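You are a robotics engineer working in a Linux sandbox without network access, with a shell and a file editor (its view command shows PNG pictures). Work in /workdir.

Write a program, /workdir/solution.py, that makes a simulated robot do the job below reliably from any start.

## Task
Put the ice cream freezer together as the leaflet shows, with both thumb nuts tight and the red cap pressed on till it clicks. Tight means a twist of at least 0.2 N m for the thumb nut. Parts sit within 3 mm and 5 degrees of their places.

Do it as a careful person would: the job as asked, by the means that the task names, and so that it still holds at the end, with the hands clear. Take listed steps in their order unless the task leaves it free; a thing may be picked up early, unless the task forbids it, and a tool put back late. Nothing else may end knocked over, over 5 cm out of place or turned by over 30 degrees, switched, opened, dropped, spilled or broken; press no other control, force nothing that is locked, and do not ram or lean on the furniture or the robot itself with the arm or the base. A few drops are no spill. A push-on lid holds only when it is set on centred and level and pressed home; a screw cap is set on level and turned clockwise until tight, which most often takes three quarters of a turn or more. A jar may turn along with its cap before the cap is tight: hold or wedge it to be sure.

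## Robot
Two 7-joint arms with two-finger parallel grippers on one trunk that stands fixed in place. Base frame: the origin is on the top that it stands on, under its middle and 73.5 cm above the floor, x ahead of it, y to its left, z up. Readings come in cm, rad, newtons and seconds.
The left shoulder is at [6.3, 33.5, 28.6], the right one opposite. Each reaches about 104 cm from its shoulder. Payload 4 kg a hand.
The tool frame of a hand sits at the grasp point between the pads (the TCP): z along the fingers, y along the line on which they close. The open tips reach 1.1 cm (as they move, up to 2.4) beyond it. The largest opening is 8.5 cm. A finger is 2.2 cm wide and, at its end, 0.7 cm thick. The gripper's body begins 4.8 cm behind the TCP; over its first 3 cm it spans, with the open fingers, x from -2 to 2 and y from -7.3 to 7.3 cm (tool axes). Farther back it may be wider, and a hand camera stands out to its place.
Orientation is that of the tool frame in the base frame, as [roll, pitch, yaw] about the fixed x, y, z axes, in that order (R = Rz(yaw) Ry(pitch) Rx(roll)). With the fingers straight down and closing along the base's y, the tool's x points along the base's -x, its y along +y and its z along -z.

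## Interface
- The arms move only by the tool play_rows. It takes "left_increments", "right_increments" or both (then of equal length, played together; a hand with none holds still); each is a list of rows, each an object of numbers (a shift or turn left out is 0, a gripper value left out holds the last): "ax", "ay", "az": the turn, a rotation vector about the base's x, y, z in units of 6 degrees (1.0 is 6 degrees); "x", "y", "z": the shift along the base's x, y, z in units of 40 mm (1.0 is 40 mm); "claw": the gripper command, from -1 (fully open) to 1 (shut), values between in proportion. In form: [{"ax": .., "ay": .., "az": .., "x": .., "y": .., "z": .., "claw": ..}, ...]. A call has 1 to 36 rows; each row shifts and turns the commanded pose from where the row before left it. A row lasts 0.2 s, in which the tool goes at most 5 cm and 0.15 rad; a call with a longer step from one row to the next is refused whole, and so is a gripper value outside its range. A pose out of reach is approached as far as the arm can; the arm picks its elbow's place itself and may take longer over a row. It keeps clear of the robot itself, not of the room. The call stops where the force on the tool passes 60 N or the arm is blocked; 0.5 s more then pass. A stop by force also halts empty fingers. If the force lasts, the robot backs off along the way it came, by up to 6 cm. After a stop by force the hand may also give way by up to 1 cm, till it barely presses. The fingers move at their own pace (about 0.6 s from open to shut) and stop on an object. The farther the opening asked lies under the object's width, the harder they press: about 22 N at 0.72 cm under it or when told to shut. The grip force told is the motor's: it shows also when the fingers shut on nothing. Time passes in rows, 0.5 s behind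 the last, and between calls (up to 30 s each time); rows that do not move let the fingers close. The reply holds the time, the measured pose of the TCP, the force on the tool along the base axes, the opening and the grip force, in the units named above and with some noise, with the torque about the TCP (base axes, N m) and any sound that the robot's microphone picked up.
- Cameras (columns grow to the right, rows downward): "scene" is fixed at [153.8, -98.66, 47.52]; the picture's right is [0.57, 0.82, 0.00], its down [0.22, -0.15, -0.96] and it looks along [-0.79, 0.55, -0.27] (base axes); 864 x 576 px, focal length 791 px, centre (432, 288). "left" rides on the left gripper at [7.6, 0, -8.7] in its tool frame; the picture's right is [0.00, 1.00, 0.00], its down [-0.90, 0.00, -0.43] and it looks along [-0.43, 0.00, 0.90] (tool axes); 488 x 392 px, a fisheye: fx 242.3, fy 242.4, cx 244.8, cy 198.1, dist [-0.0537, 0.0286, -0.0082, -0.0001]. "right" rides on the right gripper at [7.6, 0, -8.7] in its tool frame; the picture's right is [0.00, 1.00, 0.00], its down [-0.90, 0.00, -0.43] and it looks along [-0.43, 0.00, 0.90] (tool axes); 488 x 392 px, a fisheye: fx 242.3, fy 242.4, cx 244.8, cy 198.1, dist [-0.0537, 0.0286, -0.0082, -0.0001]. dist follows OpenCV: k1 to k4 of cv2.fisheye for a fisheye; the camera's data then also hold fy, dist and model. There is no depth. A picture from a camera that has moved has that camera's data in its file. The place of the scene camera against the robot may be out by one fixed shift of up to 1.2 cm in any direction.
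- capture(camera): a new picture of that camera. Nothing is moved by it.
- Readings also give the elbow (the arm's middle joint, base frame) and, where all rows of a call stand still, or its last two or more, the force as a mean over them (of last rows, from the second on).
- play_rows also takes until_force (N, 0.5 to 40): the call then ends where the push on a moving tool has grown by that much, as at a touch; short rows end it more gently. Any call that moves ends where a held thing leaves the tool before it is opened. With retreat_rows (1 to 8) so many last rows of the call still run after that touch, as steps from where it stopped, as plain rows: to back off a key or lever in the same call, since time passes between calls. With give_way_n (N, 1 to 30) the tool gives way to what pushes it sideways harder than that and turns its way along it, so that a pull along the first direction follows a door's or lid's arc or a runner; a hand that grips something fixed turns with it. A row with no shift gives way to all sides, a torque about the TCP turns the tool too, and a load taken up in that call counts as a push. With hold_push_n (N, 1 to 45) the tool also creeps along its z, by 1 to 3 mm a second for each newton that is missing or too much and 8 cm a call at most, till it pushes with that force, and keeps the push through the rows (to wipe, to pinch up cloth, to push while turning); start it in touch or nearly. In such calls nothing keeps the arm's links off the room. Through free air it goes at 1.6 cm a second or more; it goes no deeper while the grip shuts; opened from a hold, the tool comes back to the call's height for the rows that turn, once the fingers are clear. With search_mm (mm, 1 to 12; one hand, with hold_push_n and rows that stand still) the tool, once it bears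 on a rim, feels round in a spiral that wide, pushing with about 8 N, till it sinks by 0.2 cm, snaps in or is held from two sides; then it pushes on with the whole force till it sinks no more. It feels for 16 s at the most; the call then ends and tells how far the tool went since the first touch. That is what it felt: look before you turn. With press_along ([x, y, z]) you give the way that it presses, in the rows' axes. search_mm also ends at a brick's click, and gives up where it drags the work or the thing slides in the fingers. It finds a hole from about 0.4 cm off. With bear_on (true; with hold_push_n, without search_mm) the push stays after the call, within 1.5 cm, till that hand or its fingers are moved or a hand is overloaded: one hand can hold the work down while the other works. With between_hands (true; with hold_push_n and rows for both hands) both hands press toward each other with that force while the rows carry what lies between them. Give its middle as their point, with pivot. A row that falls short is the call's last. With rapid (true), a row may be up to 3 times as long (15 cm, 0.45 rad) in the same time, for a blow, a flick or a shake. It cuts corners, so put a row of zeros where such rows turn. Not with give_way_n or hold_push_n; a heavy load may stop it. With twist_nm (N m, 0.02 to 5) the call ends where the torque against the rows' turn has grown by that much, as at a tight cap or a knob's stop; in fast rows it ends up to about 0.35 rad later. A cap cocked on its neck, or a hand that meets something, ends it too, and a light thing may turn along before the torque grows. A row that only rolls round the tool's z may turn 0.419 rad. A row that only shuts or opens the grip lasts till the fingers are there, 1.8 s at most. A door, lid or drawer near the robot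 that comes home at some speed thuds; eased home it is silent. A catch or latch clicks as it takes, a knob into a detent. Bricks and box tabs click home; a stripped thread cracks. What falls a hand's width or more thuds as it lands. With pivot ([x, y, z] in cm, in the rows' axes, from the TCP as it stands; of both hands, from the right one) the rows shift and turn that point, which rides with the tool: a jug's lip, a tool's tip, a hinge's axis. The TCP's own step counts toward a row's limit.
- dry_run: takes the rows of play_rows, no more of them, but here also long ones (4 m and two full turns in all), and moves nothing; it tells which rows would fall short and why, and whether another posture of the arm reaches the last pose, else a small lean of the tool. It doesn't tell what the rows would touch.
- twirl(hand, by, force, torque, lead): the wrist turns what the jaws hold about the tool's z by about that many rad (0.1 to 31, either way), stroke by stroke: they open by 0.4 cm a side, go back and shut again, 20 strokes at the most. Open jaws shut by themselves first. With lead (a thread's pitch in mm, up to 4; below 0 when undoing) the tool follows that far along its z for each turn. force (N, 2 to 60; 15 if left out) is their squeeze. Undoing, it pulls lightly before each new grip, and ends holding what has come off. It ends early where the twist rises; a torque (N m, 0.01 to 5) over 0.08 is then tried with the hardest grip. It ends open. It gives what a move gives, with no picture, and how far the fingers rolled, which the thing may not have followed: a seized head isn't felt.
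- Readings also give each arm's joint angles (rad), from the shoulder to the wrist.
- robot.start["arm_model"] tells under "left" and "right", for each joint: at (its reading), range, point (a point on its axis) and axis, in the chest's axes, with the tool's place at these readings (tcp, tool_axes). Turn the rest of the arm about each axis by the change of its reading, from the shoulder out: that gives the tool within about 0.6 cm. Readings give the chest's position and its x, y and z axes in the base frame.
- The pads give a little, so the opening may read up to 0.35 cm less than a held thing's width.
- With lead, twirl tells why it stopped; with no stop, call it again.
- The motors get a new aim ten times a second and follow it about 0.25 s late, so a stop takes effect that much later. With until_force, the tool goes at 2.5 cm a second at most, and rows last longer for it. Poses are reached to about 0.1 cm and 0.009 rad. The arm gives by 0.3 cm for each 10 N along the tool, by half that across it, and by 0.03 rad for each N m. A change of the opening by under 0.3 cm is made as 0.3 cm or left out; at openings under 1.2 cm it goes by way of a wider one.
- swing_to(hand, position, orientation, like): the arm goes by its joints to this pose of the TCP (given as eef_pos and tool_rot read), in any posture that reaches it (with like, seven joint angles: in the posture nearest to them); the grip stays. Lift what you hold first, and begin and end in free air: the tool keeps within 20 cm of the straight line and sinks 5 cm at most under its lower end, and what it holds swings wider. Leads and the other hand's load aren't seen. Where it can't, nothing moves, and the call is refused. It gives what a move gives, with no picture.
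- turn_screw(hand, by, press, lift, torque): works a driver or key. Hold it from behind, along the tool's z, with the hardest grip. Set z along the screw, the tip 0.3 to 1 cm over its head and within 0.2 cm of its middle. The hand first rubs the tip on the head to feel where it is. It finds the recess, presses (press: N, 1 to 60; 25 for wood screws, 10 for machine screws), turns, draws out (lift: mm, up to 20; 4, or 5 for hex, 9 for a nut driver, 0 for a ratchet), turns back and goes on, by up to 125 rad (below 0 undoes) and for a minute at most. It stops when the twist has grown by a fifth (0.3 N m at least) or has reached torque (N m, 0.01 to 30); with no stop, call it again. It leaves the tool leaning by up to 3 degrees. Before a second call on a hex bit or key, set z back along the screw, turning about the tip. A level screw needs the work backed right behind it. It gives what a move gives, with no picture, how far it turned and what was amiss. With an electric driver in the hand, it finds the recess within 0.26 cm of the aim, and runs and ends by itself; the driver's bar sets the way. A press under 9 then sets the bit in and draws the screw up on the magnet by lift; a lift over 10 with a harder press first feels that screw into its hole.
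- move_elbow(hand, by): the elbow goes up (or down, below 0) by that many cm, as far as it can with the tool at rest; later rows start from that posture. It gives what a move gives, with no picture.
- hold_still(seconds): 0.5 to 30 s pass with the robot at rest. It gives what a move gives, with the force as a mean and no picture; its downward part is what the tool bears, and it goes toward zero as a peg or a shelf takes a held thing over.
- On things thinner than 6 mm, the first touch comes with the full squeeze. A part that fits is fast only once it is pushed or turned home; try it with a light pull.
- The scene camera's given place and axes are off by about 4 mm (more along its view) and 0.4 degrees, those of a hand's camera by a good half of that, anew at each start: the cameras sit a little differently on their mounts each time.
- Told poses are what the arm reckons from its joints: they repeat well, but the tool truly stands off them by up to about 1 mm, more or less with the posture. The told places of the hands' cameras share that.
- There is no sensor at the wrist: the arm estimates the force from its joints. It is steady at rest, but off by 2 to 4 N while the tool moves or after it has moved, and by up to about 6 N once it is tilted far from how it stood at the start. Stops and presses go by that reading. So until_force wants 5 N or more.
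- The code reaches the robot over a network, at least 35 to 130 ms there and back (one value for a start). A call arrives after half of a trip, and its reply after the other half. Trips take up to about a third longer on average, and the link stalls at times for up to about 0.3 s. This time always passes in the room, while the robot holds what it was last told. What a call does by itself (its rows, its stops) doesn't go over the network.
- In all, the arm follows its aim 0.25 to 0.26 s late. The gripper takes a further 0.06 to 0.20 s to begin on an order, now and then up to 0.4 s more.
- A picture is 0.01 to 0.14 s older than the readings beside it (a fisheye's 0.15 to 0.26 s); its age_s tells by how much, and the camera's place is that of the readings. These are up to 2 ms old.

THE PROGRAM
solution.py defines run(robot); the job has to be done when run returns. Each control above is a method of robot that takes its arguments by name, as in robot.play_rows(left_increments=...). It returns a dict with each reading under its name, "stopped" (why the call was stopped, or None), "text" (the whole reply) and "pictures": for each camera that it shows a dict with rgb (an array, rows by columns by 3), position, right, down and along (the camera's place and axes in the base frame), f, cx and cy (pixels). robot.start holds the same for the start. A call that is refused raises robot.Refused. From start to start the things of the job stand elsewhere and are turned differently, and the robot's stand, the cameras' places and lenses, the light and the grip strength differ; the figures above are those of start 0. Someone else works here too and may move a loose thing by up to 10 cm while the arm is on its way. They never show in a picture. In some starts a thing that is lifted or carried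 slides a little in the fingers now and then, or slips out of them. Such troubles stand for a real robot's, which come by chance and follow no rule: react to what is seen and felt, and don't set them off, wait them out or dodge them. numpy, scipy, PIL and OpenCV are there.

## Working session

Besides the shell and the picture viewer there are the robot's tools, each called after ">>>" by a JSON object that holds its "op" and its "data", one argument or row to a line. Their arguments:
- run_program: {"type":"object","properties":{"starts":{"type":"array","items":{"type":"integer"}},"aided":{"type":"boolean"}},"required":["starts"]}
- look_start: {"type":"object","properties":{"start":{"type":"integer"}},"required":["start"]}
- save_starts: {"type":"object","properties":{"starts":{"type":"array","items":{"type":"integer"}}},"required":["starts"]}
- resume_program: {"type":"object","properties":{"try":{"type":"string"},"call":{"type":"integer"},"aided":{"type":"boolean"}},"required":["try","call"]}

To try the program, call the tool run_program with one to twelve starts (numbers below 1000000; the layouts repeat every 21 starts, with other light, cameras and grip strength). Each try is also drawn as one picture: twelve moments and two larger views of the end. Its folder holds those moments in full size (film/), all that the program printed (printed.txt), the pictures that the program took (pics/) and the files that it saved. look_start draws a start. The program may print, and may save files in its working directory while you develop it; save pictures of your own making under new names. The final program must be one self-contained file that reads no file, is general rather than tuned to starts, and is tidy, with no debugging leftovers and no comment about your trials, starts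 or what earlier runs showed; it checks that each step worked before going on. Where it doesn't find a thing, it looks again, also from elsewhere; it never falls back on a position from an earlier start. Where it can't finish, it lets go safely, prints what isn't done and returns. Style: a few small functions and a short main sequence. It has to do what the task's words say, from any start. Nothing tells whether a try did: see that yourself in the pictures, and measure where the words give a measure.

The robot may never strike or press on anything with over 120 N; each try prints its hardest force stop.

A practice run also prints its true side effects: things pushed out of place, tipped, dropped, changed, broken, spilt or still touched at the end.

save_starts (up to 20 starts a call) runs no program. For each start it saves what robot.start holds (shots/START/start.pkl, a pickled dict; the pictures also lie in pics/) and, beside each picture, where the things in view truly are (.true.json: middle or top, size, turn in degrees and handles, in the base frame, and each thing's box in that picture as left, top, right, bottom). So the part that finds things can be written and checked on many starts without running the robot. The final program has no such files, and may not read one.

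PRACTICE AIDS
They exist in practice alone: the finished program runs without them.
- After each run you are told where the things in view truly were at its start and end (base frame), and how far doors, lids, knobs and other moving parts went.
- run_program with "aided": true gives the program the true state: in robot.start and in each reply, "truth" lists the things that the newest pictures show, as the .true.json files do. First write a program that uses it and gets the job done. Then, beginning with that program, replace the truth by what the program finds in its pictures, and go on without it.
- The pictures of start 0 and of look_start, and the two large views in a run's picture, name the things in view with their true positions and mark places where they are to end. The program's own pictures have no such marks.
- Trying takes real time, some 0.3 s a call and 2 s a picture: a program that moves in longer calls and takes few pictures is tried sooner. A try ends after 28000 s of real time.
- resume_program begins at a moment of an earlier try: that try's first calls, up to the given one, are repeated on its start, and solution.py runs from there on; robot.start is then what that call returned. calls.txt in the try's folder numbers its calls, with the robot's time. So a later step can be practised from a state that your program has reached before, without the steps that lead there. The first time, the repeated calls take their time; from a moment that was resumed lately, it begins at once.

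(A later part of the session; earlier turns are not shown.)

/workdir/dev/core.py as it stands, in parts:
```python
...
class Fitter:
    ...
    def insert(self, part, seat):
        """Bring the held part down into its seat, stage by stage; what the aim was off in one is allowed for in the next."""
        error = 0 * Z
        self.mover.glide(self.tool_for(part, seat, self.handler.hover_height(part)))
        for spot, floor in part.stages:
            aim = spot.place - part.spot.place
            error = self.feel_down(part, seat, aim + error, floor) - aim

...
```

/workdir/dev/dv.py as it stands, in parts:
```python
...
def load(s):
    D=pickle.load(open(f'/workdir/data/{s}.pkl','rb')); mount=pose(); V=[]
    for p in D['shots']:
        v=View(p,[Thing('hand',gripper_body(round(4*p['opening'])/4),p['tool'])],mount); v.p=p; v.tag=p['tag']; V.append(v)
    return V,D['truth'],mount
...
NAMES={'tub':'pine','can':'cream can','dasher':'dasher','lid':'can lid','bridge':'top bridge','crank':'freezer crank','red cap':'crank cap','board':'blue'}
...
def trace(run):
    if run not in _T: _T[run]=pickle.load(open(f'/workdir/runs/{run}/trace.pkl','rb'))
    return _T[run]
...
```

>>> {"op": "run_program", "data": {
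  "starts": [97,98,99,100,101,102,103,104,105,106,107,108]
}}

```text
start 97: the program ran to its end; ended at 2614 s after 1117 calls; force stops 0; side effects: none; picture: runs/062_start97/film.png
truly, at the start (base frame, cm): pine freezer tub middle [54.5, -23.7, 10.0], turned 177.0 degrees; cream can middle [36.1, -24.7, 7.3], turned -93.0 degrees; dasher middle [29.9, -7.7, 10.3], turned -63.0 degrees; can lid middle [22.9, -34.1, 2.4], turned -83.0 degrees; top bridge middle [75.5, -15.6, 2.3], turned -66.0 degrees; freezer crank middle [85.7, -32.8, 4.1], turned 88.0 degrees; thumb nut middle [71.9, -36.9, 2.0], turned 178.0 degrees; thumb nut middle [49.6, -36.9, 2.0], turned -160.0 degrees; crank cap middle [38.5, -10.1, 2.1], turned 153.0 degrees; leaflet middle [70.7, 14.1, 13.3], turned 20.0 degrees; blue pastry board middle [52.6, -20.6, 0.6], turned 0.0 degrees
truly, at the end (base frame, cm): pine freezer tub middle [53.9, -23.7, 10.0], turned 170.0 degrees; cream can middle [53.8, -23.8, 8.7], turned -141.0 degrees; dasher middle [53.9, -23.7, 12.1], turned 170.0 degrees; can lid middle [53.8, -23.8, 15.2], turned -147.0 degrees; top bridge middle [53.8, -23.8, 17.5], turned -10.0 degrees; freezer crank middle [50.7, -23.2, 21.3], turned 170.0 degrees; thumb nut middle [44.1, -22.0, 18.1], turned 162.0 degrees; thumb nut middle [63.6, -25.4, 18.1], turned -104.0 degrees; crank cap middle [53.8, -23.7, 21.2], turned -88.0 degrees; blue pastry board middle [52.6, -20.6, 0.6], turned 0.0 degrees; hand coffee mill middle [43.0, 52.0, 26.5], turned -90.0 degrees
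truly, parts that move: mill crank turns from 0 (shut) to 360 (open) degrees: 0 at the start, 0 to 0 on the way, 0 at the end; grounds drawer slides from 0 (shut) to 80 (open) mm: -0 at the start, -0 to -0 on the way, -0 at the end
red cap: it slipped out of the fingers; trying again
red cap: it would not go into its place; trying again
red cap: it slipped out of the fingers; trying again
red cap: it slipped out of the fingers; trying again
The freezer is put together.

start 98: the program ran to its end; ended at 2068 s after 1111 calls; force stops 0; side effects: none; picture: runs/062_start98/film.png
truly, at the start (base frame, cm): pine freezer tub middle [56.8, -14.7, 10.0], turned 0.0 degrees; cream can middle [38.9, -19.1, 7.3], turned -94.0 degrees; dasher middle [39.4, -34.4, 10.3], turned -115.0 degrees; can lid middle [26.1, -14.8, 2.4], turned -4.0 degrees; top bridge middle [83.7, -15.7, 2.3], turned 48.0 degrees; freezer crank middle [76.8, -32.8, 4.1], turned 91.0 degrees; thumb nut middle [69.8, -33.7, 2.0], turned -117.0 degrees; thumb nut middle [61.8, -36.4, 1.1], turned 12.0 degrees; crank cap middle [45.3, -26.9, 2.1], turned -96.0 degrees; blue pastry board middle [56.8, -18.7, 0.6], turned 0.0 degrees; leaflet middle [74.2, 13.8, 13.3], turned 4.0 degrees
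truly, at the end (base frame, cm): pine freezer tub middle [56.5, -14.7, 10.0], turned -8.0 degrees; cream can middle [56.5, -14.6, 8.7], turned -130.0 degrees; dasher middle [56.6, -14.6, 12.1], turned 173.0 degrees; can lid middle [56.6, -14.6, 15.2], turned -41.0 degrees; top bridge middle [56.5, -14.7, 17.5], turned 172.0 degrees; freezer crank middle [53.4, -14.2, 21.3], turned 172.0 degrees; thumb nut middle [46.6, -13.3, 18.1], turned -111.0 degrees; thumb nut middle [66.3, -16.0, 18.1], turned 43.0 degrees; crank cap middle [56.6, -14.6, 21.2], turned -71.0 degrees; mill crank middle [43.0, 45.9, 39.7], turned to 0.0 degrees (shut 0.0, open 360.0); blue pastry board middle [56.8, -18.7, 0.6], turned 0.0 degrees; hand coffee mill middle [43.0, 52.0, 26.5], turned -90.0 degrees; grounds drawer middle [40.7, 52.0, 19.8], slid to -0.0 (shut 0.0, open 8.0); leaflet middle [74.2, 13.8, 13.3], turned 4.0 degrees
truly, parts that move: mill crank turns from 0 (shut) to 360 (open) degrees: 0 at the start, 0 to 0 on the way, 0 at the end; grounds drawer slides from 0 (shut) to 80 (open) mm: -0 at the start, -0 to -0 on the way, -0 at the end
The freezer is put together.

start 99: the program ran to its end; ended at 1726 s after 732 calls; force stops 0; side effects: none; picture: runs/062_start99/film.png
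truly, at the start (base frame, cm): pine freezer tub middle [54.7, -16.1, 10.0], turned 1.0 degrees; cream can middle [36.4, -16.9, 7.3], turned 73.0 degrees; dasher middle [19.2, -14.2, 10.3], turned 105.0 degrees; can lid middle [28.6, -32.6, 2.4], turned -164.0 degrees; top bridge middle [77.2, -16.3, 2.3], turned 67.0 degrees; freezer crank middle [94.9, -28.1, 2.9], turned 145.0 degrees; thumb nut middle [59.7, -34.5, 2.0], turned -24.0 degrees; thumb nut middle [72.2, -33.5, 2.0], turned -123.0 degrees; crank cap middle [52.5, -27.3, 2.1], turned -162.0 degrees; leaflet middle [70.6, 15.4, 13.3], turned -12.0 degrees; blue pastry board middle [54.8, -20.1, 0.6], turned 1.0 degrees; mill crank middle [43.0, 45.9, 39.7], turned to 0.0 degrees (shut 0.0, open 360.0)
truly, at the end (base frame, cm): pine freezer tub middle [54.5, -16.1, 10.0], turned -7.0 degrees; cream can middle [54.7, -16.1, 8.7], turned 29.0 degrees; dasher middle [54.8, -16.0, 12.1], turned -7.0 degrees; can lid middle [54.7, -16.1, 15.2], turned 149.0 degrees; top bridge middle [54.6, -16.1, 17.5], turned -7.0 degrees; freezer crank middle [51.6, -15.6, 21.3], turned 173.0 degrees; thumb nut middle [64.4, -17.3, 18.1], turned -38.0 degrees; thumb nut middle [44.7, -15.0, 18.1], turned -137.0 degrees; crank cap middle [54.8, -16.0, 21.2], turned -160.0 degrees; mill crank middle [43.0, 45.9, 39.7], turned to 0.0 degrees (shut 0.0, open 360.0); blue pastry board middle [54.8, -20.1, 0.6], turned 1.0 degrees; hand coffee mill middle [43.0, 52.0, 26.5], turned -90.0 degrees
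truly, parts that move: mill crank turns from 0 (shut) to 360 (open) degrees: 0 at the start, 0 to 0 on the way, 0 at the end; grounds drawer slides from 0 (shut) to 80 (open) mm: -0 at the start, -0 to -0 on the way, -0 at the end
The freezer is put together.

start 100: the program ran to its end; ended at 2279 s after 1065 calls; force stops 0; side effects: none; picture: runs/062_start100/film.png
truly, at the start (base frame, cm): pine freezer tub middle [57.3, -16.2, 10.0], turned -3.0 degrees; cream can middle [38.1, -18.7, 7.3], turned -3.0 degrees; dasher middle [24.6, -13.8, 10.3], turned -159.0 degrees; can lid middle [25.2, -30.2, 2.4], turned -136.0 degrees; top bridge middle [87.1, -26.0, 2.3], turned -169.0 degrees; freezer crank middle [84.8, -35.7, 4.1], turned 56.0 degrees; thumb nut middle [42.8, -33.2, 2.0], turned -56.0 degrees; thumb nut middle [58.3, -32.5, 2.0], turned 153.0 degrees; crank cap middle [39.2, -12.0, 2.1], turned -91.0 degrees; leaflet middle [68.4, 14.9, 13.3], turned -2.0 degrees; blue pastry board middle [57.1, -20.2, 0.6], turned -3.0 degrees; green cutting board middle [51.0, -11.5, -14.5], turned 0.0 degrees
truly, at the end (base frame, cm): pine freezer tub middle [56.7, -16.1, 10.0], turned -13.0 degrees; cream can middle [56.7, -16.0, 8.7], turned -50.0 degrees; dasher middle [56.7, -16.0, 12.1], turned 167.0 degrees; can lid middle [56.7, -15.9, 15.2], turned 133.0 degrees; top bridge middle [56.7, -16.0, 17.5], turned -13.0 degrees; freezer crank middle [53.6, -15.2, 21.3], turned 167.0 degrees; thumb nut middle [47.0, -13.9, 18.1], turned -70.0 degrees; thumb nut middle [66.3, -18.3, 18.1], turned 131.0 degrees; crank cap middle [56.7, -16.0, 21.2], turned -143.0 degrees; mill crank middle [43.0, 45.9, 39.7], turned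 to 0.0 degrees (shut 0.0, open 360.0); blue pastry board middle [57.1, -20.2, 0.6], turned -3.0 degrees; hand coffee mill middle [43.0, 52.0, 26.5], turned -90.0 degrees; leaflet middle [68.4, 14.9, 13.3], turned -2.0 degrees; green cutting board middle [51.0, -11.5, -14.5], turned 0.0 degrees
truly, parts that move: mill crank turns from 0 (shut) to 360 (open) degrees: 0 at the start, 0 to 0 on the way, 0 at the end; grounds drawer slides from 0 (shut) to 80 (open) mm: -0 at the start, -0 to -0 on the way, -0 at the end
bridge: it slipped out of the fingers; trying again
bridge: it slipped out of the fingers; trying again
The freezer is put together.

start 101: the program ran to its end; ended at 2428 s after 1193 calls; force stops 0; side effects: none; picture: runs/062_start101/film.png
truly, at the start (base frame, cm): pine freezer tub middle [52.4, -17.0, 10.0], turned -2.0 degrees; cream can middle [33.9, -20.9, 7.3], turned -157.0 degrees; dasher middle [21.3, -14.5, 10.3], turned -116.0 degrees; can lid middle [18.9, -30.6, 2.4], turned -144.0 degrees; top bridge middle [77.5, -20.6, 2.3], turned 148.0 degrees; freezer crank middle [91.5, -34.0, 1.8], turned -61.0 degrees; thumb nut middle [73.2, -39.2, 1.0], turned -141.0 degrees; thumb nut middle [62.2, -38.8, 1.3], turned -55.0 degrees; crank cap middle [42.9, -31.1, 2.1], turned -134.0 degrees; blue pastry board middle [52.3, -21.0, 0.6], turned -2.0 degrees; leaflet middle [71.7, 15.3, 13.3], turned 4.0 degrees
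truly, at the end (base frame, cm): pine freezer tub middle [52.1, -16.8, 10.0], turned -9.0 degrees; cream can middle [52.2, -16.8, 8.7], turned 156.0 degrees; dasher middle [52.4, -16.8, 12.1], turned 170.0 degrees; can lid middle [52.3, -16.8, 15.2], turned -152.0 degrees; top bridge middle [52.2, -16.8, 17.5], turned 171.0 degrees; freezer crank middle [49.2, -16.2, 21.3], turned 170.0 degrees; thumb nut middle [42.4, -15.2, 18.1], turned -74.0 degrees; thumb nut middle [61.9, -18.4, 18.1], turned -10.0 degrees; crank cap middle [52.4, -16.8, 21.2], turned -128.0 degrees; mill crank middle [43.0, 45.9, 39.7], turned to 0.0 degrees (shut 0.0, open 360.0); blue pastry board middle [52.3, -21.0, 0.6], turned -2.0 degrees; hand coffee mill middle [43.0, 52.0, 26.5], turned -90.0 degrees; grounds drawer middle [40.8, 52.0, 19.8], slid to -0.0 (shut 0.0, open 8.0)
truly, parts that move: mill crank turns from 0 (shut) to 360 (open) degrees: 0 at the start, 0 to 0 on the way, 0 at the end; grounds drawer slides from 0 (shut) to 80 (open) mm: -0 at the start, -0 to -0 on the way, -0 at the end
The freezer is put together.

start 102: the program ran to its end; ended at 1825 s after 750 calls; force stops 0; side effects: none; picture: runs/062_start102/film.png
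truly, at the start (base frame, cm): pine freezer tub middle [51.7, -16.2, 10.0], turned 0.0 degrees; cream can middle [32.7, -19.8, 7.3], turned 0.0 degrees; dasher middle [19.5, -14.0, 10.3], turned -51.0 degrees; can lid middle [22.8, -30.7, 2.4], turned 0.0 degrees; top bridge middle [75.6, -23.5, 2.3], turned 0.0 degrees; freezer crank middle [90.9, -30.5, 3.5], turned 5.0 degrees; thumb nut middle [84.4, -19.0, 2.0], turned 97.0 degrees; thumb nut middle [59.0, -33.1, 2.0], turned -113.0 degrees; crank cap middle [42.6, -28.9, 2.1], turned -107.0 degrees; mill crank middle [43.0, 45.9, 39.7], turned to 0.0 degrees (shut 0.0, open 360.0); leaflet middle [75.2, 9.6, 13.3], turned 2.0 degrees
truly, at the end (base frame, cm): pine freezer tub middle [51.1, -16.1, 10.0], turned -9.0 degrees; cream can middle [51.2, -16.2, 8.7], turned -44.0 degrees; dasher middle [51.3, -16.1, 12.1], turned 171.0 degrees; can lid middle [51.2, -16.1, 15.2], turned -18.0 degrees; top bridge middle [51.2, -16.1, 17.5], turned -10.0 degrees; freezer crank middle [48.2, -15.5, 21.3], turned 170.0 degrees; thumb nut middle [41.4, -14.5, 18.1], turned 108.0 degrees; thumb nut middle [60.9, -17.7, 18.1], turned -132.0 degrees; crank cap middle [51.3, -16.1, 21.2], turned -89.0 degrees; mill crank middle [43.0, 45.9, 39.7], turned to 0.0 degrees (shut 0.0, open 360.0); blue pastry board middle [51.7, -20.2, 0.6], turned 0.0 degrees; hand coffee mill middle [43.0, 52.0, 26.5], turned -90.0 degrees; grounds drawer middle [40.8, 52.0, 19.8], slid to -0.0 (shut 0.0, open 8.0)
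truly, parts that move: mill crank turns from 0 (shut) to 360 (open) degrees: 0 at the start, 0 to 0 on the way, 0 at the end; grounds drawer slides from 0 (shut) to 80 (open) mm: -0 at the start, -0 to -0 on the way, -0 at the end
The freezer is put together.

start 103: the program ran to its end; ended at 1902 s after 803 calls; force stops 0; side effects: none; picture: runs/062_start103/film.png
truly, at the start (base frame, cm): pine freezer tub middle [45.1, -15.8, 10.0], turned -93.0 degrees; cream can middle [30.4, -19.9, 7.3], turned -1.0 degrees; dasher middle [-1.8, -17.1, 2.0], turned -115.0 degrees; can lid middle [20.5, -32.9, 2.4], turned 42.0 degrees; top bridge middle [78.9, -22.8, 2.3], turned 156.0 degrees; freezer crank middle [90.4, -33.8, 2.9], turned -66.0 degrees; thumb nut middle [55.8, -35.9, 2.0], turned 158.0 degrees; thumb nut middle [66.7, -36.2, 2.0], turned -25.0 degrees; crank cap middle [33.7, -10.6, 2.1], turned 129.0 degrees; blue pastry board middle [49.4, -20.9, 0.6], turned -1.0 degrees; leaflet middle [80.6, 10.7, 13.3], turned -4.0 degrees; caddy knob middle [59.0, -22.5, -10.3], turned 0.0 degrees; green cutting board middle [51.0, -11.5, -14.5], turned 0.0 degrees; salt shaker middle [71.0, -21.5, -9.1], turned 0.0 degrees
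truly, at the end (base frame, cm): pine freezer tub middle [45.2, -16.0, 10.0], turned -103.0 degrees; cream can middle [45.1, -16.0, 8.7], turned -37.0 degrees; can lid middle [45.1, -16.1, 15.2], turned 27.0 degrees; top bridge middle [45.1, -16.0, 17.5], turned -103.0 degrees; freezer crank middle [45.8, -13.0, 21.3], turned 77.0 degrees; thumb nut middle [42.9, -25.6, 18.1], turned 151.0 degrees; thumb nut middle [47.4, -6.3, 18.1], turned -19.0 degrees; crank cap middle [45.1, -16.1, 21.2], turned 56.0 degrees; mill crank middle [43.0, 45.9, 39.7], turned to 0.0 degrees (shut 0.0, open 360.0); blue pastry board middle [49.4, -20.9, 0.6], turned -1.0 degrees; hand coffee mill middle [43.0, 52.0, 26.5], turned -90.0 degrees; grounds drawer middle [40.8, 52.0, 19.8], slid to -0.0 (shut 0.0, open 8.0); caddy knob middle [59.0, -22.5, -10.3], turned 0.0 degrees; green cutting board middle [51.0, -11.5, -14.5], turned 0.0 degrees
truly, parts that move: mill crank turns from 0 (shut) to 360 (open) degrees: 0 at the start, 0 to 0 on the way, 0 at the end; grounds drawer slides from 0 (shut) to 80 (open) mm: -0 at the start, -0 to -0 on the way, -0 at the end
The freezer is put together.

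start 104: the program ran to its end; ended at 1877 s after 826 calls; force stops 0; side effects: none; picture: runs/062_start104/film.png
truly, at the start (base frame, cm): pine freezer tub middle [51.7, -16.0, 10.0], turned -1.0 degrees; cream can middle [31.8, -13.5, 7.3], turned -78.0 degrees; dasher middle [3.6, -24.8, 2.0], turned 122.0 degrees; can lid middle [18.8, -30.3, 2.4], turned 65.0 degrees; top bridge middle [77.8, -21.9, 2.3], turned -2.0 degrees; freezer crank middle [82.4, -31.1, 4.1], turned -28.0 degrees; thumb nut middle [61.8, -32.7, 2.0], turned 11.0 degrees; thumb nut middle [70.5, -38.7, 0.8], turned 88.0 degrees; crank cap middle [52.8, -30.0, 2.1], turned 119.0 degrees; leaflet middle [73.9, 12.0, 13.3], turned 4.0 degrees; blue pastry board middle [51.6, -20.0, 0.6], turned -1.0 degrees
truly, at the end (base frame, cm): pine freezer tub middle [51.2, -16.0, 10.0], turned -12.0 degrees; cream can middle [51.2, -16.1, 8.7], turned -126.0 degrees; dasher middle [51.2, -16.1, 12.1], turned -11.0 degrees; can lid middle [51.2, -16.2, 15.2], turned 40.0 degrees; top bridge middle [51.2, -16.1, 17.5], turned -12.0 degrees; freezer crank middle [54.3, -16.7, 21.3], turned -11.0 degrees; thumb nut middle [41.6, -14.0, 18.1], turned -5.0 degrees; thumb nut middle [60.9, -18.0, 18.1], turned 89.0 degrees; crank cap middle [51.2, -16.1, 21.2], turned 163.0 degrees; mill crank middle [43.0, 45.9, 39.7], turned to 0.0 degrees (shut 0.0, open 360.0); blue pastry board middle [51.6, -20.0, 0.6], turned -1.0 degrees; hand coffee mill middle [43.0, 52.0, 26.5], turned -90.0 degrees; leaflet middle [73.9, 12.0, 13.3], turned 4.0 degrees
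truly, parts that move: mill crank turns from 0 (shut) to 360 (open) degrees: 0 at the start, 0 to 0 on the way, 0 at the end; grounds drawer slides from 0 (shut) to 80 (open) mm: -0 at the start, -0 to -0 on the way, -0 at the end
The freezer is put together.

start 105: the program ran to its end; ended at 1998 s after 822 calls; force stops 0; side effects: none; picture: runs/062_start105/film.png
truly, at the start (base frame, cm): pine freezer tub middle [51.0, -17.0, 10.0], turned 0.0 degrees; cream can middle [31.0, -12.5, 7.3], turned 179.0 degrees; dasher middle [19.3, -13.5, 10.3], turned 28.0 degrees; can lid middle [19.0, -30.6, 2.4], turned -67.0 degrees; top bridge middle [75.2, -21.8, 2.3], turned -21.0 degrees; freezer crank middle [89.9, -36.9, 1.6], turned 66.0 degrees; thumb nut middle [37.9, -37.4, 2.0], turned -166.0 degrees; thumb nut middle [79.1, -37.0, 2.0], turned -47.0 degrees; crank cap middle [33.2, -28.8, 2.1], turned -40.0 degrees; leaflet middle [64.3, 14.0, 13.3], turned -12.0 degrees; blue pastry board middle [51.0, -21.0, 0.6], turned 0.0 degrees
truly, at the end (base frame, cm): pine freezer tub middle [50.3, -16.8, 10.0], turned -11.0 degrees; cream can middle [50.3, -16.8, 8.7], turned 128.0 degrees; dasher middle [50.3, -16.7, 12.1], turned -9.0 degrees; can lid middle [50.3, -16.7, 15.2], turned -51.0 degrees; top bridge middle [50.3, -16.8, 17.5], turned -11.0 degrees; freezer crank middle [53.5, -17.3, 21.3], turned -10.0 degrees; thumb nut middle [60.1, -18.7, 18.1], turned -175.0 degrees; thumb nut middle [40.6, -15.0, 18.1], turned -33.0 degrees; crank cap middle [50.3, -16.7, 21.2], turned -40.0 degrees; mill crank middle [43.0, 45.9, 39.7], turned to 0.0 degrees (shut 0.0, open 360.0); blue pastry board middle [51.0, -21.0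, 0.6], turned 0.0 degrees; hand coffee mill middle [43.0, 52.0, 26.5], turned -90.0 degrees; leaflet middle [64.3, 14.0, 13.3], turned -12.0 degrees
truly, parts that move: mill crank turns from 0 (shut) to 360 (open) degrees: 0 at the start, 0 to 0 on the way, 0 at the end; grounds drawer slides from 0 (shut) to 80 (open) mm: -0 at the start, -0 to -0 on the way, -0 at the end
The freezer is put together.

start 106: the program ran to its end; ended at 2025 s after 826 calls; force stops 0; side effects: none; picture: runs/062_start106/film.png
truly, at the start (base frame, cm): pine freezer tub middle [48.1, -16.5, 10.0], turned 0.0 degrees; cream can middle [29.5, -10.2, 7.3], turned 97.0 degrees; dasher middle [-3.3, -15.8, 2.0], turned 100.0 degrees; can lid middle [19.2, -31.0, 2.4], turned 0.0 degrees; top bridge middle [71.9, -23.9, 2.3], turned 0.0 degrees; freezer crank middle [71.5, -31.8, 4.1], turned -54.0 degrees; thumb nut middle [44.0, -33.1, 2.0], turned 119.0 degrees; thumb nut middle [50.6, -34.7, 2.0], turned 66.0 degrees; crank cap middle [57.4, -28.9, 2.1], turned 67.0 degrees; leaflet middle [69.3, 13.1, 13.3], turned -4.0 degrees; blue pastry board middle [48.1, -20.5, 0.6], turned 0.0 degrees
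truly, at the end (base frame, cm): pine freezer tub middle [47.4, -16.2, 10.0], turned -12.0 degrees; cream can middle [47.4, -16.2, 8.7], turned 51.0 degrees; dasher middle [47.5, -16.1, 12.1], turned 169.0 degrees; can lid middle [47.5, -16.1, 15.2], turned 38.0 degrees; top bridge middle [47.5, -16.1, 17.5], turned -12.0 degrees; freezer crank middle [50.7, -16.7, 21.3], turned -11.0 degrees; thumb nut middle [57.1, -18.2, 18.1], turned 93.0 degrees; thumb nut middle [37.7, -14.2, 18.1], turned 67.0 degrees; crank cap middle [47.5, -16.1, 21.2], turned 80.0 degrees; mill crank middle [33.0, 45.9, 39.7], turned to 0.0 degrees (shut 0.0, open 360.0); blue pastry board middle [48.1, -20.5, 0.6], turned 0.0 degrees; hand coffee mill middle [33.0, 52.0, 26.5], turned -90.0 degrees; grounds drawer middle [30.8, 52.0, 19.8], slid to -0.0 (shut 0.0, open 8.0); mortar middle [61.0, 49.0, 20.3], turned 90.0 degrees
truly, parts that move: mill crank turns from 0 (shut) to 360 (open) degrees: 0 at the start, 0 to 0 on the way, 0 at the end; grounds drawer slides from 0 (shut) to 80 (open) mm: -0 at the start, -0 to -0 on the way, -0 at the end
lid: it slipped out of the fingers; trying again
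lid: it slipped out of the fingers; trying again
crank: it slipped out of the fingers; trying again
The freezer is put together.

start 107: the program ran to its end; ended at 1983 s after 902 calls; force stops 0; side effects: none; picture: runs/062_start107/film.png
truly, at the start (base frame, cm): pine freezer tub middle [50.0, -15.7, 10.0], turned 0.0 degrees; cream can middle [30.3, -15.9, 7.3], turned -87.0 degrees; dasher middle [0.2, -13.7, 2.0], turned 98.0 degrees; can lid middle [54.1, -34.3, 2.4], turned -43.0 degrees; top bridge middle [73.8, -23.2, 2.3], turned 0.0 degrees; freezer crank middle [73.0, -14.1, 4.1], turned -81.0 degrees; thumb nut middle [87.2, -27.6, 1.0], turned -2.0 degrees; thumb nut middle [39.0, -35.6, 2.0], turned -13.0 degrees; crank cap middle [34.8, -30.0, 2.1], turned 54.0 degrees; leaflet middle [79.4, 13.0, 13.3], turned 7.0 degrees; blue pastry board middle [50.0, -19.7, 0.6], turned 0.0 degrees
truly, at the end (base frame, cm): pine freezer tub middle [49.7, -15.5, 10.0], turned -8.0 degrees; cream can middle [49.6, -15.5, 8.7], turned -132.0 degrees; can lid middle [49.5, -15.5, 15.2], turned -35.0 degrees; top bridge middle [49.6, -15.4, 17.5], turned -8.0 degrees; freezer crank middle [46.3, -15.0, 21.3], turned 172.0 degrees; thumb nut middle [39.9, -14.0, 18.1], turned -89.0 degrees; thumb nut middle [59.5, -16.9, 18.1], turned -24.0 degrees; crank cap middle [49.5, -15.4, 21.2], turned 69.0 degrees; mill crank middle [43.0, 45.9, 39.7], turned to 0.0 degrees (shut 0.0, open 360.0); blue pastry board middle [50.0, -19.7, 0.6], turned 0.0 degrees; hand coffee mill middle [43.0, 52.0, 26.5], turned -90.0 degrees
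truly, parts that move: mill crank turns from 0 (shut) to 360 (open) degrees: 0 at the start, 0 to 0 on the way, 0 at the end; grounds drawer slides from 0 (shut) to 80 (open) mm: -0 at the start, -0 to -0 on the way, -0 at the end
dasher: it slipped out of the fingers; trying again
The freezer is put together.

start 108: the program ran to its end; ended at 1948 s after 806 calls; force stops 0; side effects: none; picture: runs/062_start108/film.png
truly, at the start (base frame, cm): pine freezer tub middle [48.6, -24.1, 10.0], turned 83.0 degrees; cream can middle [32.2, -10.1, 7.3], turned -3.0 degrees; dasher middle [1.5, -22.3, 2.0], turned -93.0 degrees; can lid middle [22.0, -31.3, 2.4], turned 0.0 degrees; top bridge middle [74.8, -18.5, 2.3], turned -143.0 degrees; freezer crank middle [64.9, -34.3, 4.1], turned -132.0 degrees; thumb nut middle [81.5, -38.6, 1.1], turned -46.0 degrees; thumb nut middle [90.3, -33.1, 0.8], turned -143.0 degrees; crank cap middle [32.6, -27.4, 2.1], turned -179.0 degrees; blue pastry board middle [51.0, -21.0, 0.6], turned 0.0 degrees; leaflet middle [78.0, 14.4, 13.3], turned -8.0 degrees
truly, at the end (base frame, cm): pine freezer tub middle [48.7, -24.0, 10.0], turned 73.0 degrees; cream can middle [48.7, -24.1, 8.7], turned -8.0 degrees; can lid middle [48.7, -24.1, 15.2], turned -67.0 degrees; top bridge middle [48.7, -24.0, 17.5], turned -107.0 degrees; freezer crank middle [47.9, -27.2, 21.3], turned -106.0 degrees; thumb nut middle [45.8, -33.5, 18.1], turned -66.0 degrees; thumb nut middle [51.6, -14.5, 18.1], turned -101.0 degrees; crank cap middle [48.7, -24.1, 21.2], turned -165.0 degrees; mill crank middle [43.0, 45.9, 39.7], turned to 0.0 degrees (shut 0.0, open 360.0); blue pastry board middle [51.0, -21.0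, 0.6], turned 0.0 degrees; hand coffee mill middle [43.0, 52.0, 26.5], turned -90.0 degrees
truly, parts that move: mill crank turns from 0 (shut) to 360 (open) degrees: 0 at the start, 0 to 0 on the way, 0 at the end; grounds drawer slides from 0 (shut) to 80 (open) mm: -0 at the start, -0 to -0 on the way, -0 at the end
can: it is no longer where it was; trying again
The freezer is put together.
```

```bash
cd /workdir; cmp solution.py dev/core.py && echo same; ls runs/062_start103 runs/062_start103/film; ls runs/062_start103/pics | tail -3; python - <<'E'
import cv2,numpy as np
ims=[cv2.imread(f'runs/062_start{n}/film.png')[600:] for n in (103,107,108)]
cv2.imwrite('tmp/a.png',np.vstack(ims))
E
```

```text
same
runs/062_start103:
calls.txt
film
film.png
pics
printed.txt
solution.py

runs/062_start103/film:
00_0s.png
01_37s.png
02_117s.png
03_166s.png
04_249s.png
05_398s.png
06_555s.png
07_915s.png
08_1086s.png
09_1308s.png
10_1680s.png
11_1902s.png
860_right.png
863_right.json
863_right.png
```

View /workdir/tmp/a.png

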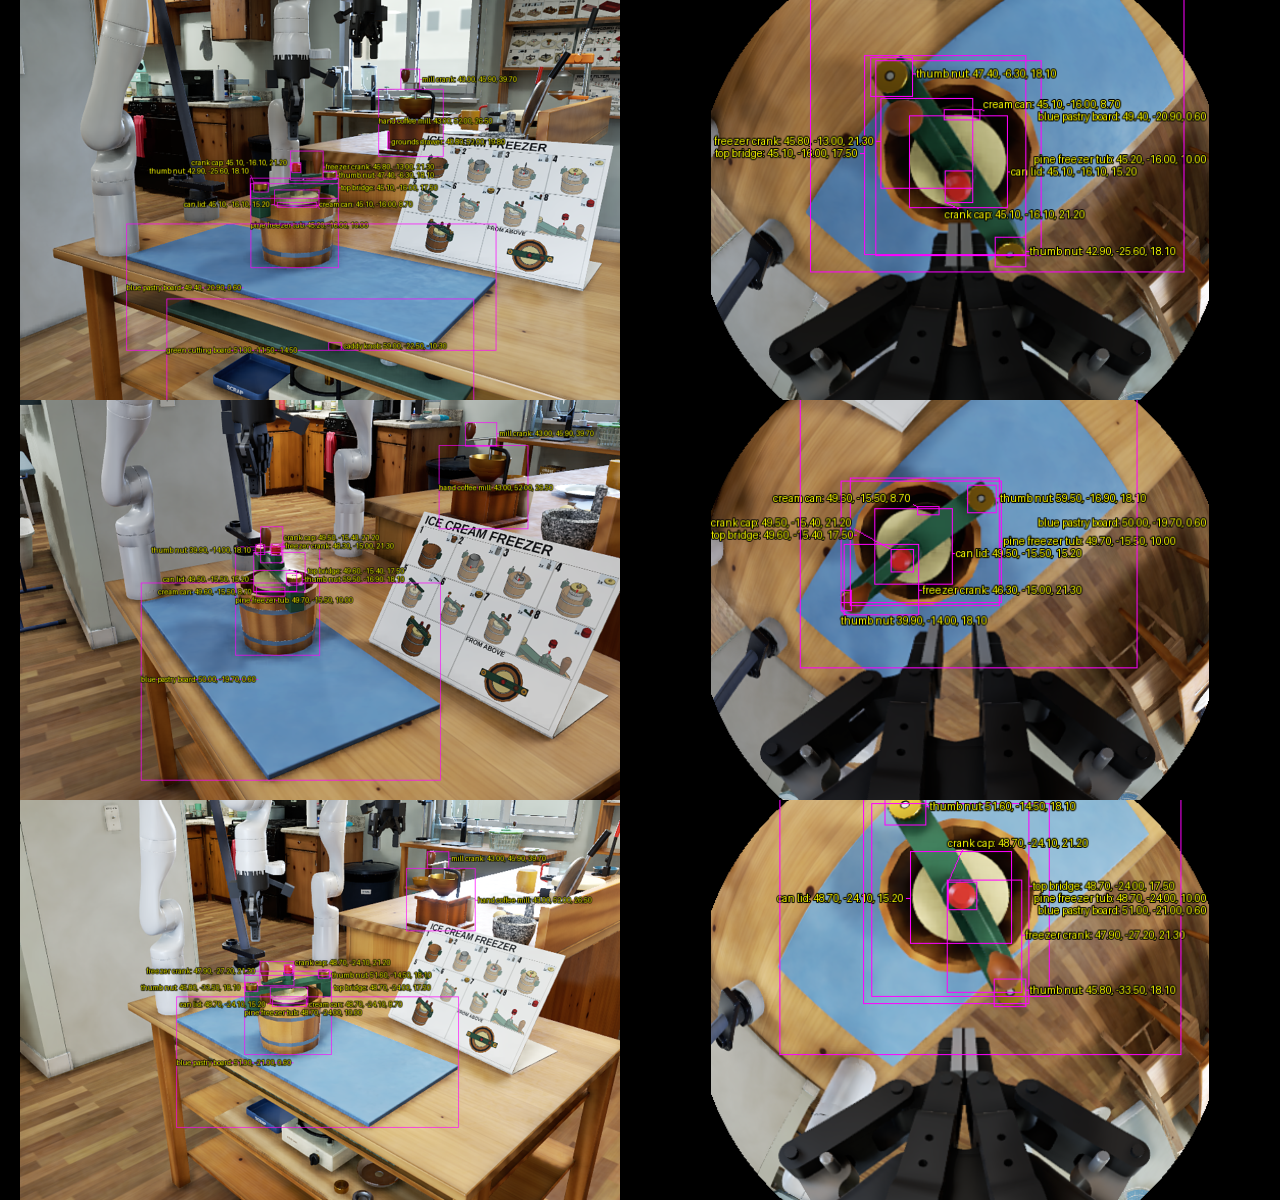

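```bash
cd /workdir && ls && cmp solution.py dev/core.py && wc -l solution.py && ls runs | tail -30 && sed -n 1,60p dev/dv.py
```

```text
data
dev
pics
runs
shots
solution.py
src
start0
tmp
tools
1534 solution.py
057_start83
057_start84
057_start85
057_start86
058_start85
060_start68
061_start68
061_start85
061_start87
061_start88
061_start89
061_start90
061_start91
061_start92
061_start93
061_start94
061_start95
061_start96
062_start100
062_start101
062_start102
062_start103
062_start104
062_start105
062_start106
062_start107
062_start108
062_start97
062_start98
062_start99
from core import *
from collect import from_truth
import pickle,glob,time
np.set_printoptions(precision=2,suppress=True,linewidth=170)
def load(s):
    D=pickle.load(open(f'/workdir/data/{s}.pkl','rb')); mount=pose(); V=[]
    for p in D['shots']:
        v=View(p,[Thing('hand',gripper_body(round(4*p['opening'])/4),p['tool'])],mount); v.p=p; v.tag=p['tag']; V.append(v)
    return V,D['truth'],mount
def draw(v,pairs,centre,half,out=300,others=()):
    c=v.project(np.asarray(centre,float)[None])[0]; sc=out/(2*half)
    M=np.array([[sc,0,out/2-sc*c[0]],[0,sc,out/2-sc*c[1]]])
    im=cv2.warpAffine(v.p['rgb'],M,(out,out),flags=cv2.INTER_CUBIC)
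    for sh,T in pairs:
        i,w=outline(sh,T,v,others)
        for (x,y),s in zip(v.project(sh.edge[i],T)*sc+M[:,2],w):
            if abs(x)<5000 and abs(y)<5000: cv2.circle(im,(int(round(x)),int(round(y))),1 if sc>7 else 0,(255,0,255) if s==1 else (0,255,255),-1)
    return im
def fitpic(v,sh,T,out=240,others=(),text=''):
    c=apply(T,sh.middle[None])[0]; im=draw(v,[(sh,T)],c,1.25*sh.radius*242/np.linalg.norm(c-v.eye)+3,out,others)
    cv2.putText(im,text,(3,12),0,0.4,(255,255,0),1); return im
def sheet(ims,cols,path='/workdir/tmp/a.png'):
    ims=list(ims)
    while len(ims)%cols: ims.append(np.zeros_like(ims[0]))
    cv2.imwrite(path,np.vstack([np.hstack(ims[i:i+cols]) for i in range(0,len(ims),cols)])[...,::-1])
STARTS=sorted(int(f.split('/')[-1][:-4]) for f in glob.glob('/workdir/data/*.pkl'))
NAMES={'tub':'pine','can':'cream can','dasher':'dasher','lid':'can lid','bridge':'top bridge','crank':'freezer crank','red cap':'crank cap','board':'blue'}
SHAPE={'tub':TUB,'can':CAN,'dasher':DASHER,'lid':LID,'bridge':BRIDGE,'crank':CRANK,'red cap':CAP,'board':BOARD,'first thumb nut':NUT,'second thumb nut':NUT}
_T={}
def trace(run):
    if run not in _T: _T[run]=pickle.load(open(f'/workdir/runs/{run}/trace.pkl','rb'))
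    return _T[run]
def tview(run,i,mount=None):
    e=trace(run)[i]; p=dict(e['pic'],rgb=cv2.imdecode(e['jpg'],1)); riders=[Thing('hand',gripper_body(round(4*e['opening'])/4),e['tool'])]
    if e['held']: riders.append(Thing(e['held'],SHAPE[e['held']],e['tool']@e['in_hand']))
    v=View(p,riders,trace(run)[-1]['mount'] if mount is None else mount); v.p=p; v.e=e; return v
def true_of(e,name,near):
    ts=[t for t in e['truth'] if t['name'].startswith(NAMES.get(name,'thumb'))]
    return min(ts,key=lambda t:np.linalg.norm(np.subtract(near,t['centre']))) if ts else None
```

```bash
cd /workdir && cat > tmp/off.py <<'EOF'
import sys; sys.path.insert(0,'/workdir/dev')
from dv import *
import os
first=True
for r in sorted(os.listdir('/workdir/runs')):
    if not os.path.exists(f'/workdir/runs/{r}/trace.pkl'): continue
    if not r[:3] in ('057','061','058','060','038'): continue
    try: T=pickle.load(open(f'/workdir/runs/{r}/trace.pkl','rb'))
    except Exception as e: print(r,e); continue
    es=[e for e in T if isinstance(e,dict) and e.get('truth')]
    if not es: continue
    last={}
    for e in es[-3:]:
        for t in e['truth']:
            last.setdefault(t['name'],[])
        for n in set(t['name'] for t in e['truth']):
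            last[n]=[t for t in e['truth'] if t['name']==n]
    if first:
        for n,v in last.items(): print(v)
        first=False
    tub=[v for n,v in last.items() if n.startswith('pine')]
    if not tub: continue
    c=np.array(tub[0][0]['centre'])
    out=[]
    for k in ['can','dasher','lid','bridge','crank','red cap']:
        v=[v for n,v in last.items() if n.startswith(NAMES[k])]
        if v:
            d=np.array(v[0][0]['centre'])-c
            out.append(f"{k} {np.hypot(*d[:2]):.2f}")
    print(r,' '.join(out))
EOF
python tmp/off.py
```

```text
[{'name': 'pine freezer tub', 'centre': [50.7, -17.0, 10.0], 'size': [22.8, 16.9, 17.6], 'yaw': -2.0, 'tilt': 0, 'foot_top_z': [1.2, 18.8]}]
[{'name': 'cream can', 'centre': [50.9, -17.0, 8.7], 'size': [8.4, 8.4, 12.2], 'yaw': 124.0, 'tilt': 0, 'foot_top_z': [2.6, 14.8]}]
[{'name': 'dasher', 'centre': [50.9, -17.2, 12.1], 'size': [7.4, 7.3, 18.2], 'yaw': -3.0, 'tilt': 0, 'foot_top_z': [3.0, 21.2]}]
[{'name': 'can lid', 'centre': [50.8, -17.1, 15.2], 'size': [9.3, 9.3, 2.3], 'yaw': 12.0, 'tilt': 0, 'foot_top_z': [14.0, 16.3]}]
[{'name': 'top bridge', 'centre': [50.8, -17.1, 17.5], 'size': [22.6, 3.2, 2.2], 'yaw': -2.0, 'tilt': 0, 'foot_top_z': [16.4, 18.5]}]
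[{'name': 'freezer crank', 'centre': [54.1, -17.3, 21.3], 'size': [8.4, 2.5, 5.7], 'yaw': -3.0, 'tilt': 3, 'foot_top_z': [18.3, 24.4]}]
[{'name': 'thumb nut', 'centre': [40.9, -16.6, 18.1], 'size': [2.6, 2.6, 1.5], 'yaw': -168.0, 'tilt': 0, 'foot_top_z': [17.4, 18.9]}, {'name': 'thumb nut', 'centre': [60.6, -17.4, 18.1], 'size': [2.6, 2.6, 1.5], 'yaw': -61.0, 'tilt': 0, 'foot_top_z': [17.4, 18.9]}]
[{'name': 'crank cap', 'centre': [50.9, -17.2, 21.2], 'size': [2.0, 2.0, 1.8], 'yaw': -27.0, 'tilt': 0, 'foot_top_z': [20.3, 22.1]}]
[{'name': 'mill crank', 'centre': [43.0, 45.9, 39.7], 'handles': [[43.0, 43.5, 40.8]], 'moves': 'turns', 'axis': [0.0, 0.0, -1.0], 'pivot': [43.0, 52.0, 36.6], 'now': 0.0, 'shut_open': [0.0, 360.0]}]
[{'name': 'blue pastry board', 'centre': [51.0, -21.0, 0.6], 'size': [72.0, 33.0, 1.2], 'yaw': 0.0, 'tilt': 0, 'foot_top_z': [0.0, 1.2]}]
[{'name': 'hand coffee mill', 'centre': [43.0, 52.0, 26.5], 'size': [17.0, 17.0, 20.0], 'yaw': -90.0, 'tilt': 0, 'foot_top_z': [16.5, 36.5]}]
[{'name': 'grounds drawer', 'centre': [40.8, 52.0, 19.8], 'handles': [[34.4, 52.0, 20.7]], 'moves': 'slides', 'axis': [-1.0, 0.0, 0.0], 'now': -0.0, 'shut_open': [0.0, 8.0]}]
[{'name': 'green cutting board', 'centre': [51.0, -11.5, -14.5], 'size': [72.0, 33.0, 1.2], 'yaw': 0.0, 'tilt': 0, 'foot_top_z': [-15.1, -13.9]}]
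[{'name': 'leaflet', 'centre': [64.3, 14.0, 13.3], 'size': [42.0, 19.3, 26.5], 'yaw': -12.0, 'tilt': 0, 'foot_top_z': [0.0, 26.5]}]
038_start42 can 0.20 dasher 0.28 lid 0.14 bridge 0.14 crank 3.41 red cap 0.28
038_start45 can 0.10 dasher 0.10 lid 0.00 bridge 0.14 crank 3.22 red cap 0.10
038_start46 can 0.10 dasher 0.14 lid 0.14 bridge 0.10 crank 3.31 red cap 0.14
038_start48 can 0.14 dasher 0.14 lid 0.22 bridge 0.14 crank 3.41 red cap 0.22
038_start55 can 0.14 dasher 0.10 lid 0.10 bridge 0.10 crank 3.21 red cap 0.10
038_start56 can 0.14 dasher 0.22 lid 0.28 bridge 0.14 crank 3.10 red cap 0.22
038_start57 can 0.14 dasher 0.14 lid 0.10 bridge 0.10 crank 3.10 red cap 0.14
038_start58 can 0.10 dasher 0.14 lid 0.10 bridge 0.14 crank 3.11 red cap 0.14
038_start59 can 0.20 dasher 0.10 lid 0.10 bridge 0.00 crank 3.21 red cap 0.10
038_start60 can 0.14 dasher 0.22 lid 0.22 bridge 0.10 crank 3.40 red cap 0.22
038_start62 can 0.10 dasher 0.10 lid 0.10 bridge 0.10 crank 3.31 red cap 0.00
038_start65 can 0.10 dasher 0.14 lid 0.22 bridge 0.10 crank 3.11 red cap 0.14
057_start66 can 0.00 dasher 0.14 lid 0.00 bridge 0.00 crank 3.10 red cap 0.14
057_start68 can 0.10 dasher 0.14 lid 0.10 bridge 0.00 crank 17.55 red cap 39.85
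057_start76 can 0.00 dasher 0.00 lid 0.10 bridge 0.10 crank 3.16 red cap 0.00
057_start78 can 0.14 dasher 0.22 lid 0.10 bridge 0.10 crank 3.21 red cap 0.20
057_start79 can 0.10 dasher 0.14 lid 0.14 bridge 0.10 crank 3.14 red cap 0.14
057_start80 can 0.14 dasher 0.14 lid 0.14 bridge 0.10 crank 3.42 red cap 0.28
057_start81 can 0.10 dasher 0.20 lid 0.20 bridge 0.10 crank 3.44 red cap 0.22
057_start82 can 0.10 dasher 0.10 lid 0.10 bridge 0.14 crank 3.37 red cap 0.10
057_start83 can 0.10 dasher 0.10 lid 0.10 bridge 0.10 crank 3.28 red cap 0.10
057_start84 can 0.10 dasher 0.14 lid 0.20 bridge 0.14 crank 3.35 red cap 0.14
057_start85 can 0.14 dasher 51.40 lid 32.33 bridge 24.89 crank 27.96 red cap 15.42
057_start86 can 0.14 dasher 0.22 lid 0.20 bridge 0.10 crank 3.13 red cap 0.22
061_start68 can 0.10 dasher 0.10 lid 0.10 bridge 0.00 crank 3.21 red cap 0.10
061_start85 can 0.20 dasher 0.20 lid 0.20 bridge 0.10 crank 3.44 red cap 0.20
061_start87 can 0.10 dasher 0.22 lid 0.14 bridge 0.14 crank 3.07 red cap 0.22
061_start88 can 0.10 dasher 0.22 lid 0.22 bridge 0.10 crank 3.41 red cap 0.22
061_start89 can 0.10 dasher 0.14 lid 0.14 bridge 0.10 crank 3.32 red cap 0.14
061_start90 can 0.10 dasher 0.22 lid 0.10 bridge 0.10 crank 3.13 red cap 0.22
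061_start91 can 0.10 dasher 0.10 lid 0.10 bridge 0.10 crank 3.32 red cap 0.14
061_start92 can 0.10 dasher 0.14 lid 0.10 bridge 0.10 crank 3.32 red cap 0.14
061_start93 can 0.10 dasher 0.14 lid 0.14 bridge 0.10 crank 3.03 red cap 0.14
061_start94 can 0.10 dasher 0.22 lid 0.22 bridge 0.14 crank 3.44 red cap 0.22
061_start95 can 0.00 dasher 0.10 lid 0.10 bridge 0.00 crank 3.21 red cap 0.10
061_start96 can 0.10 dasher 0.10 lid 0.10 bridge 0.10 crank 3.34 red cap 0.10
```

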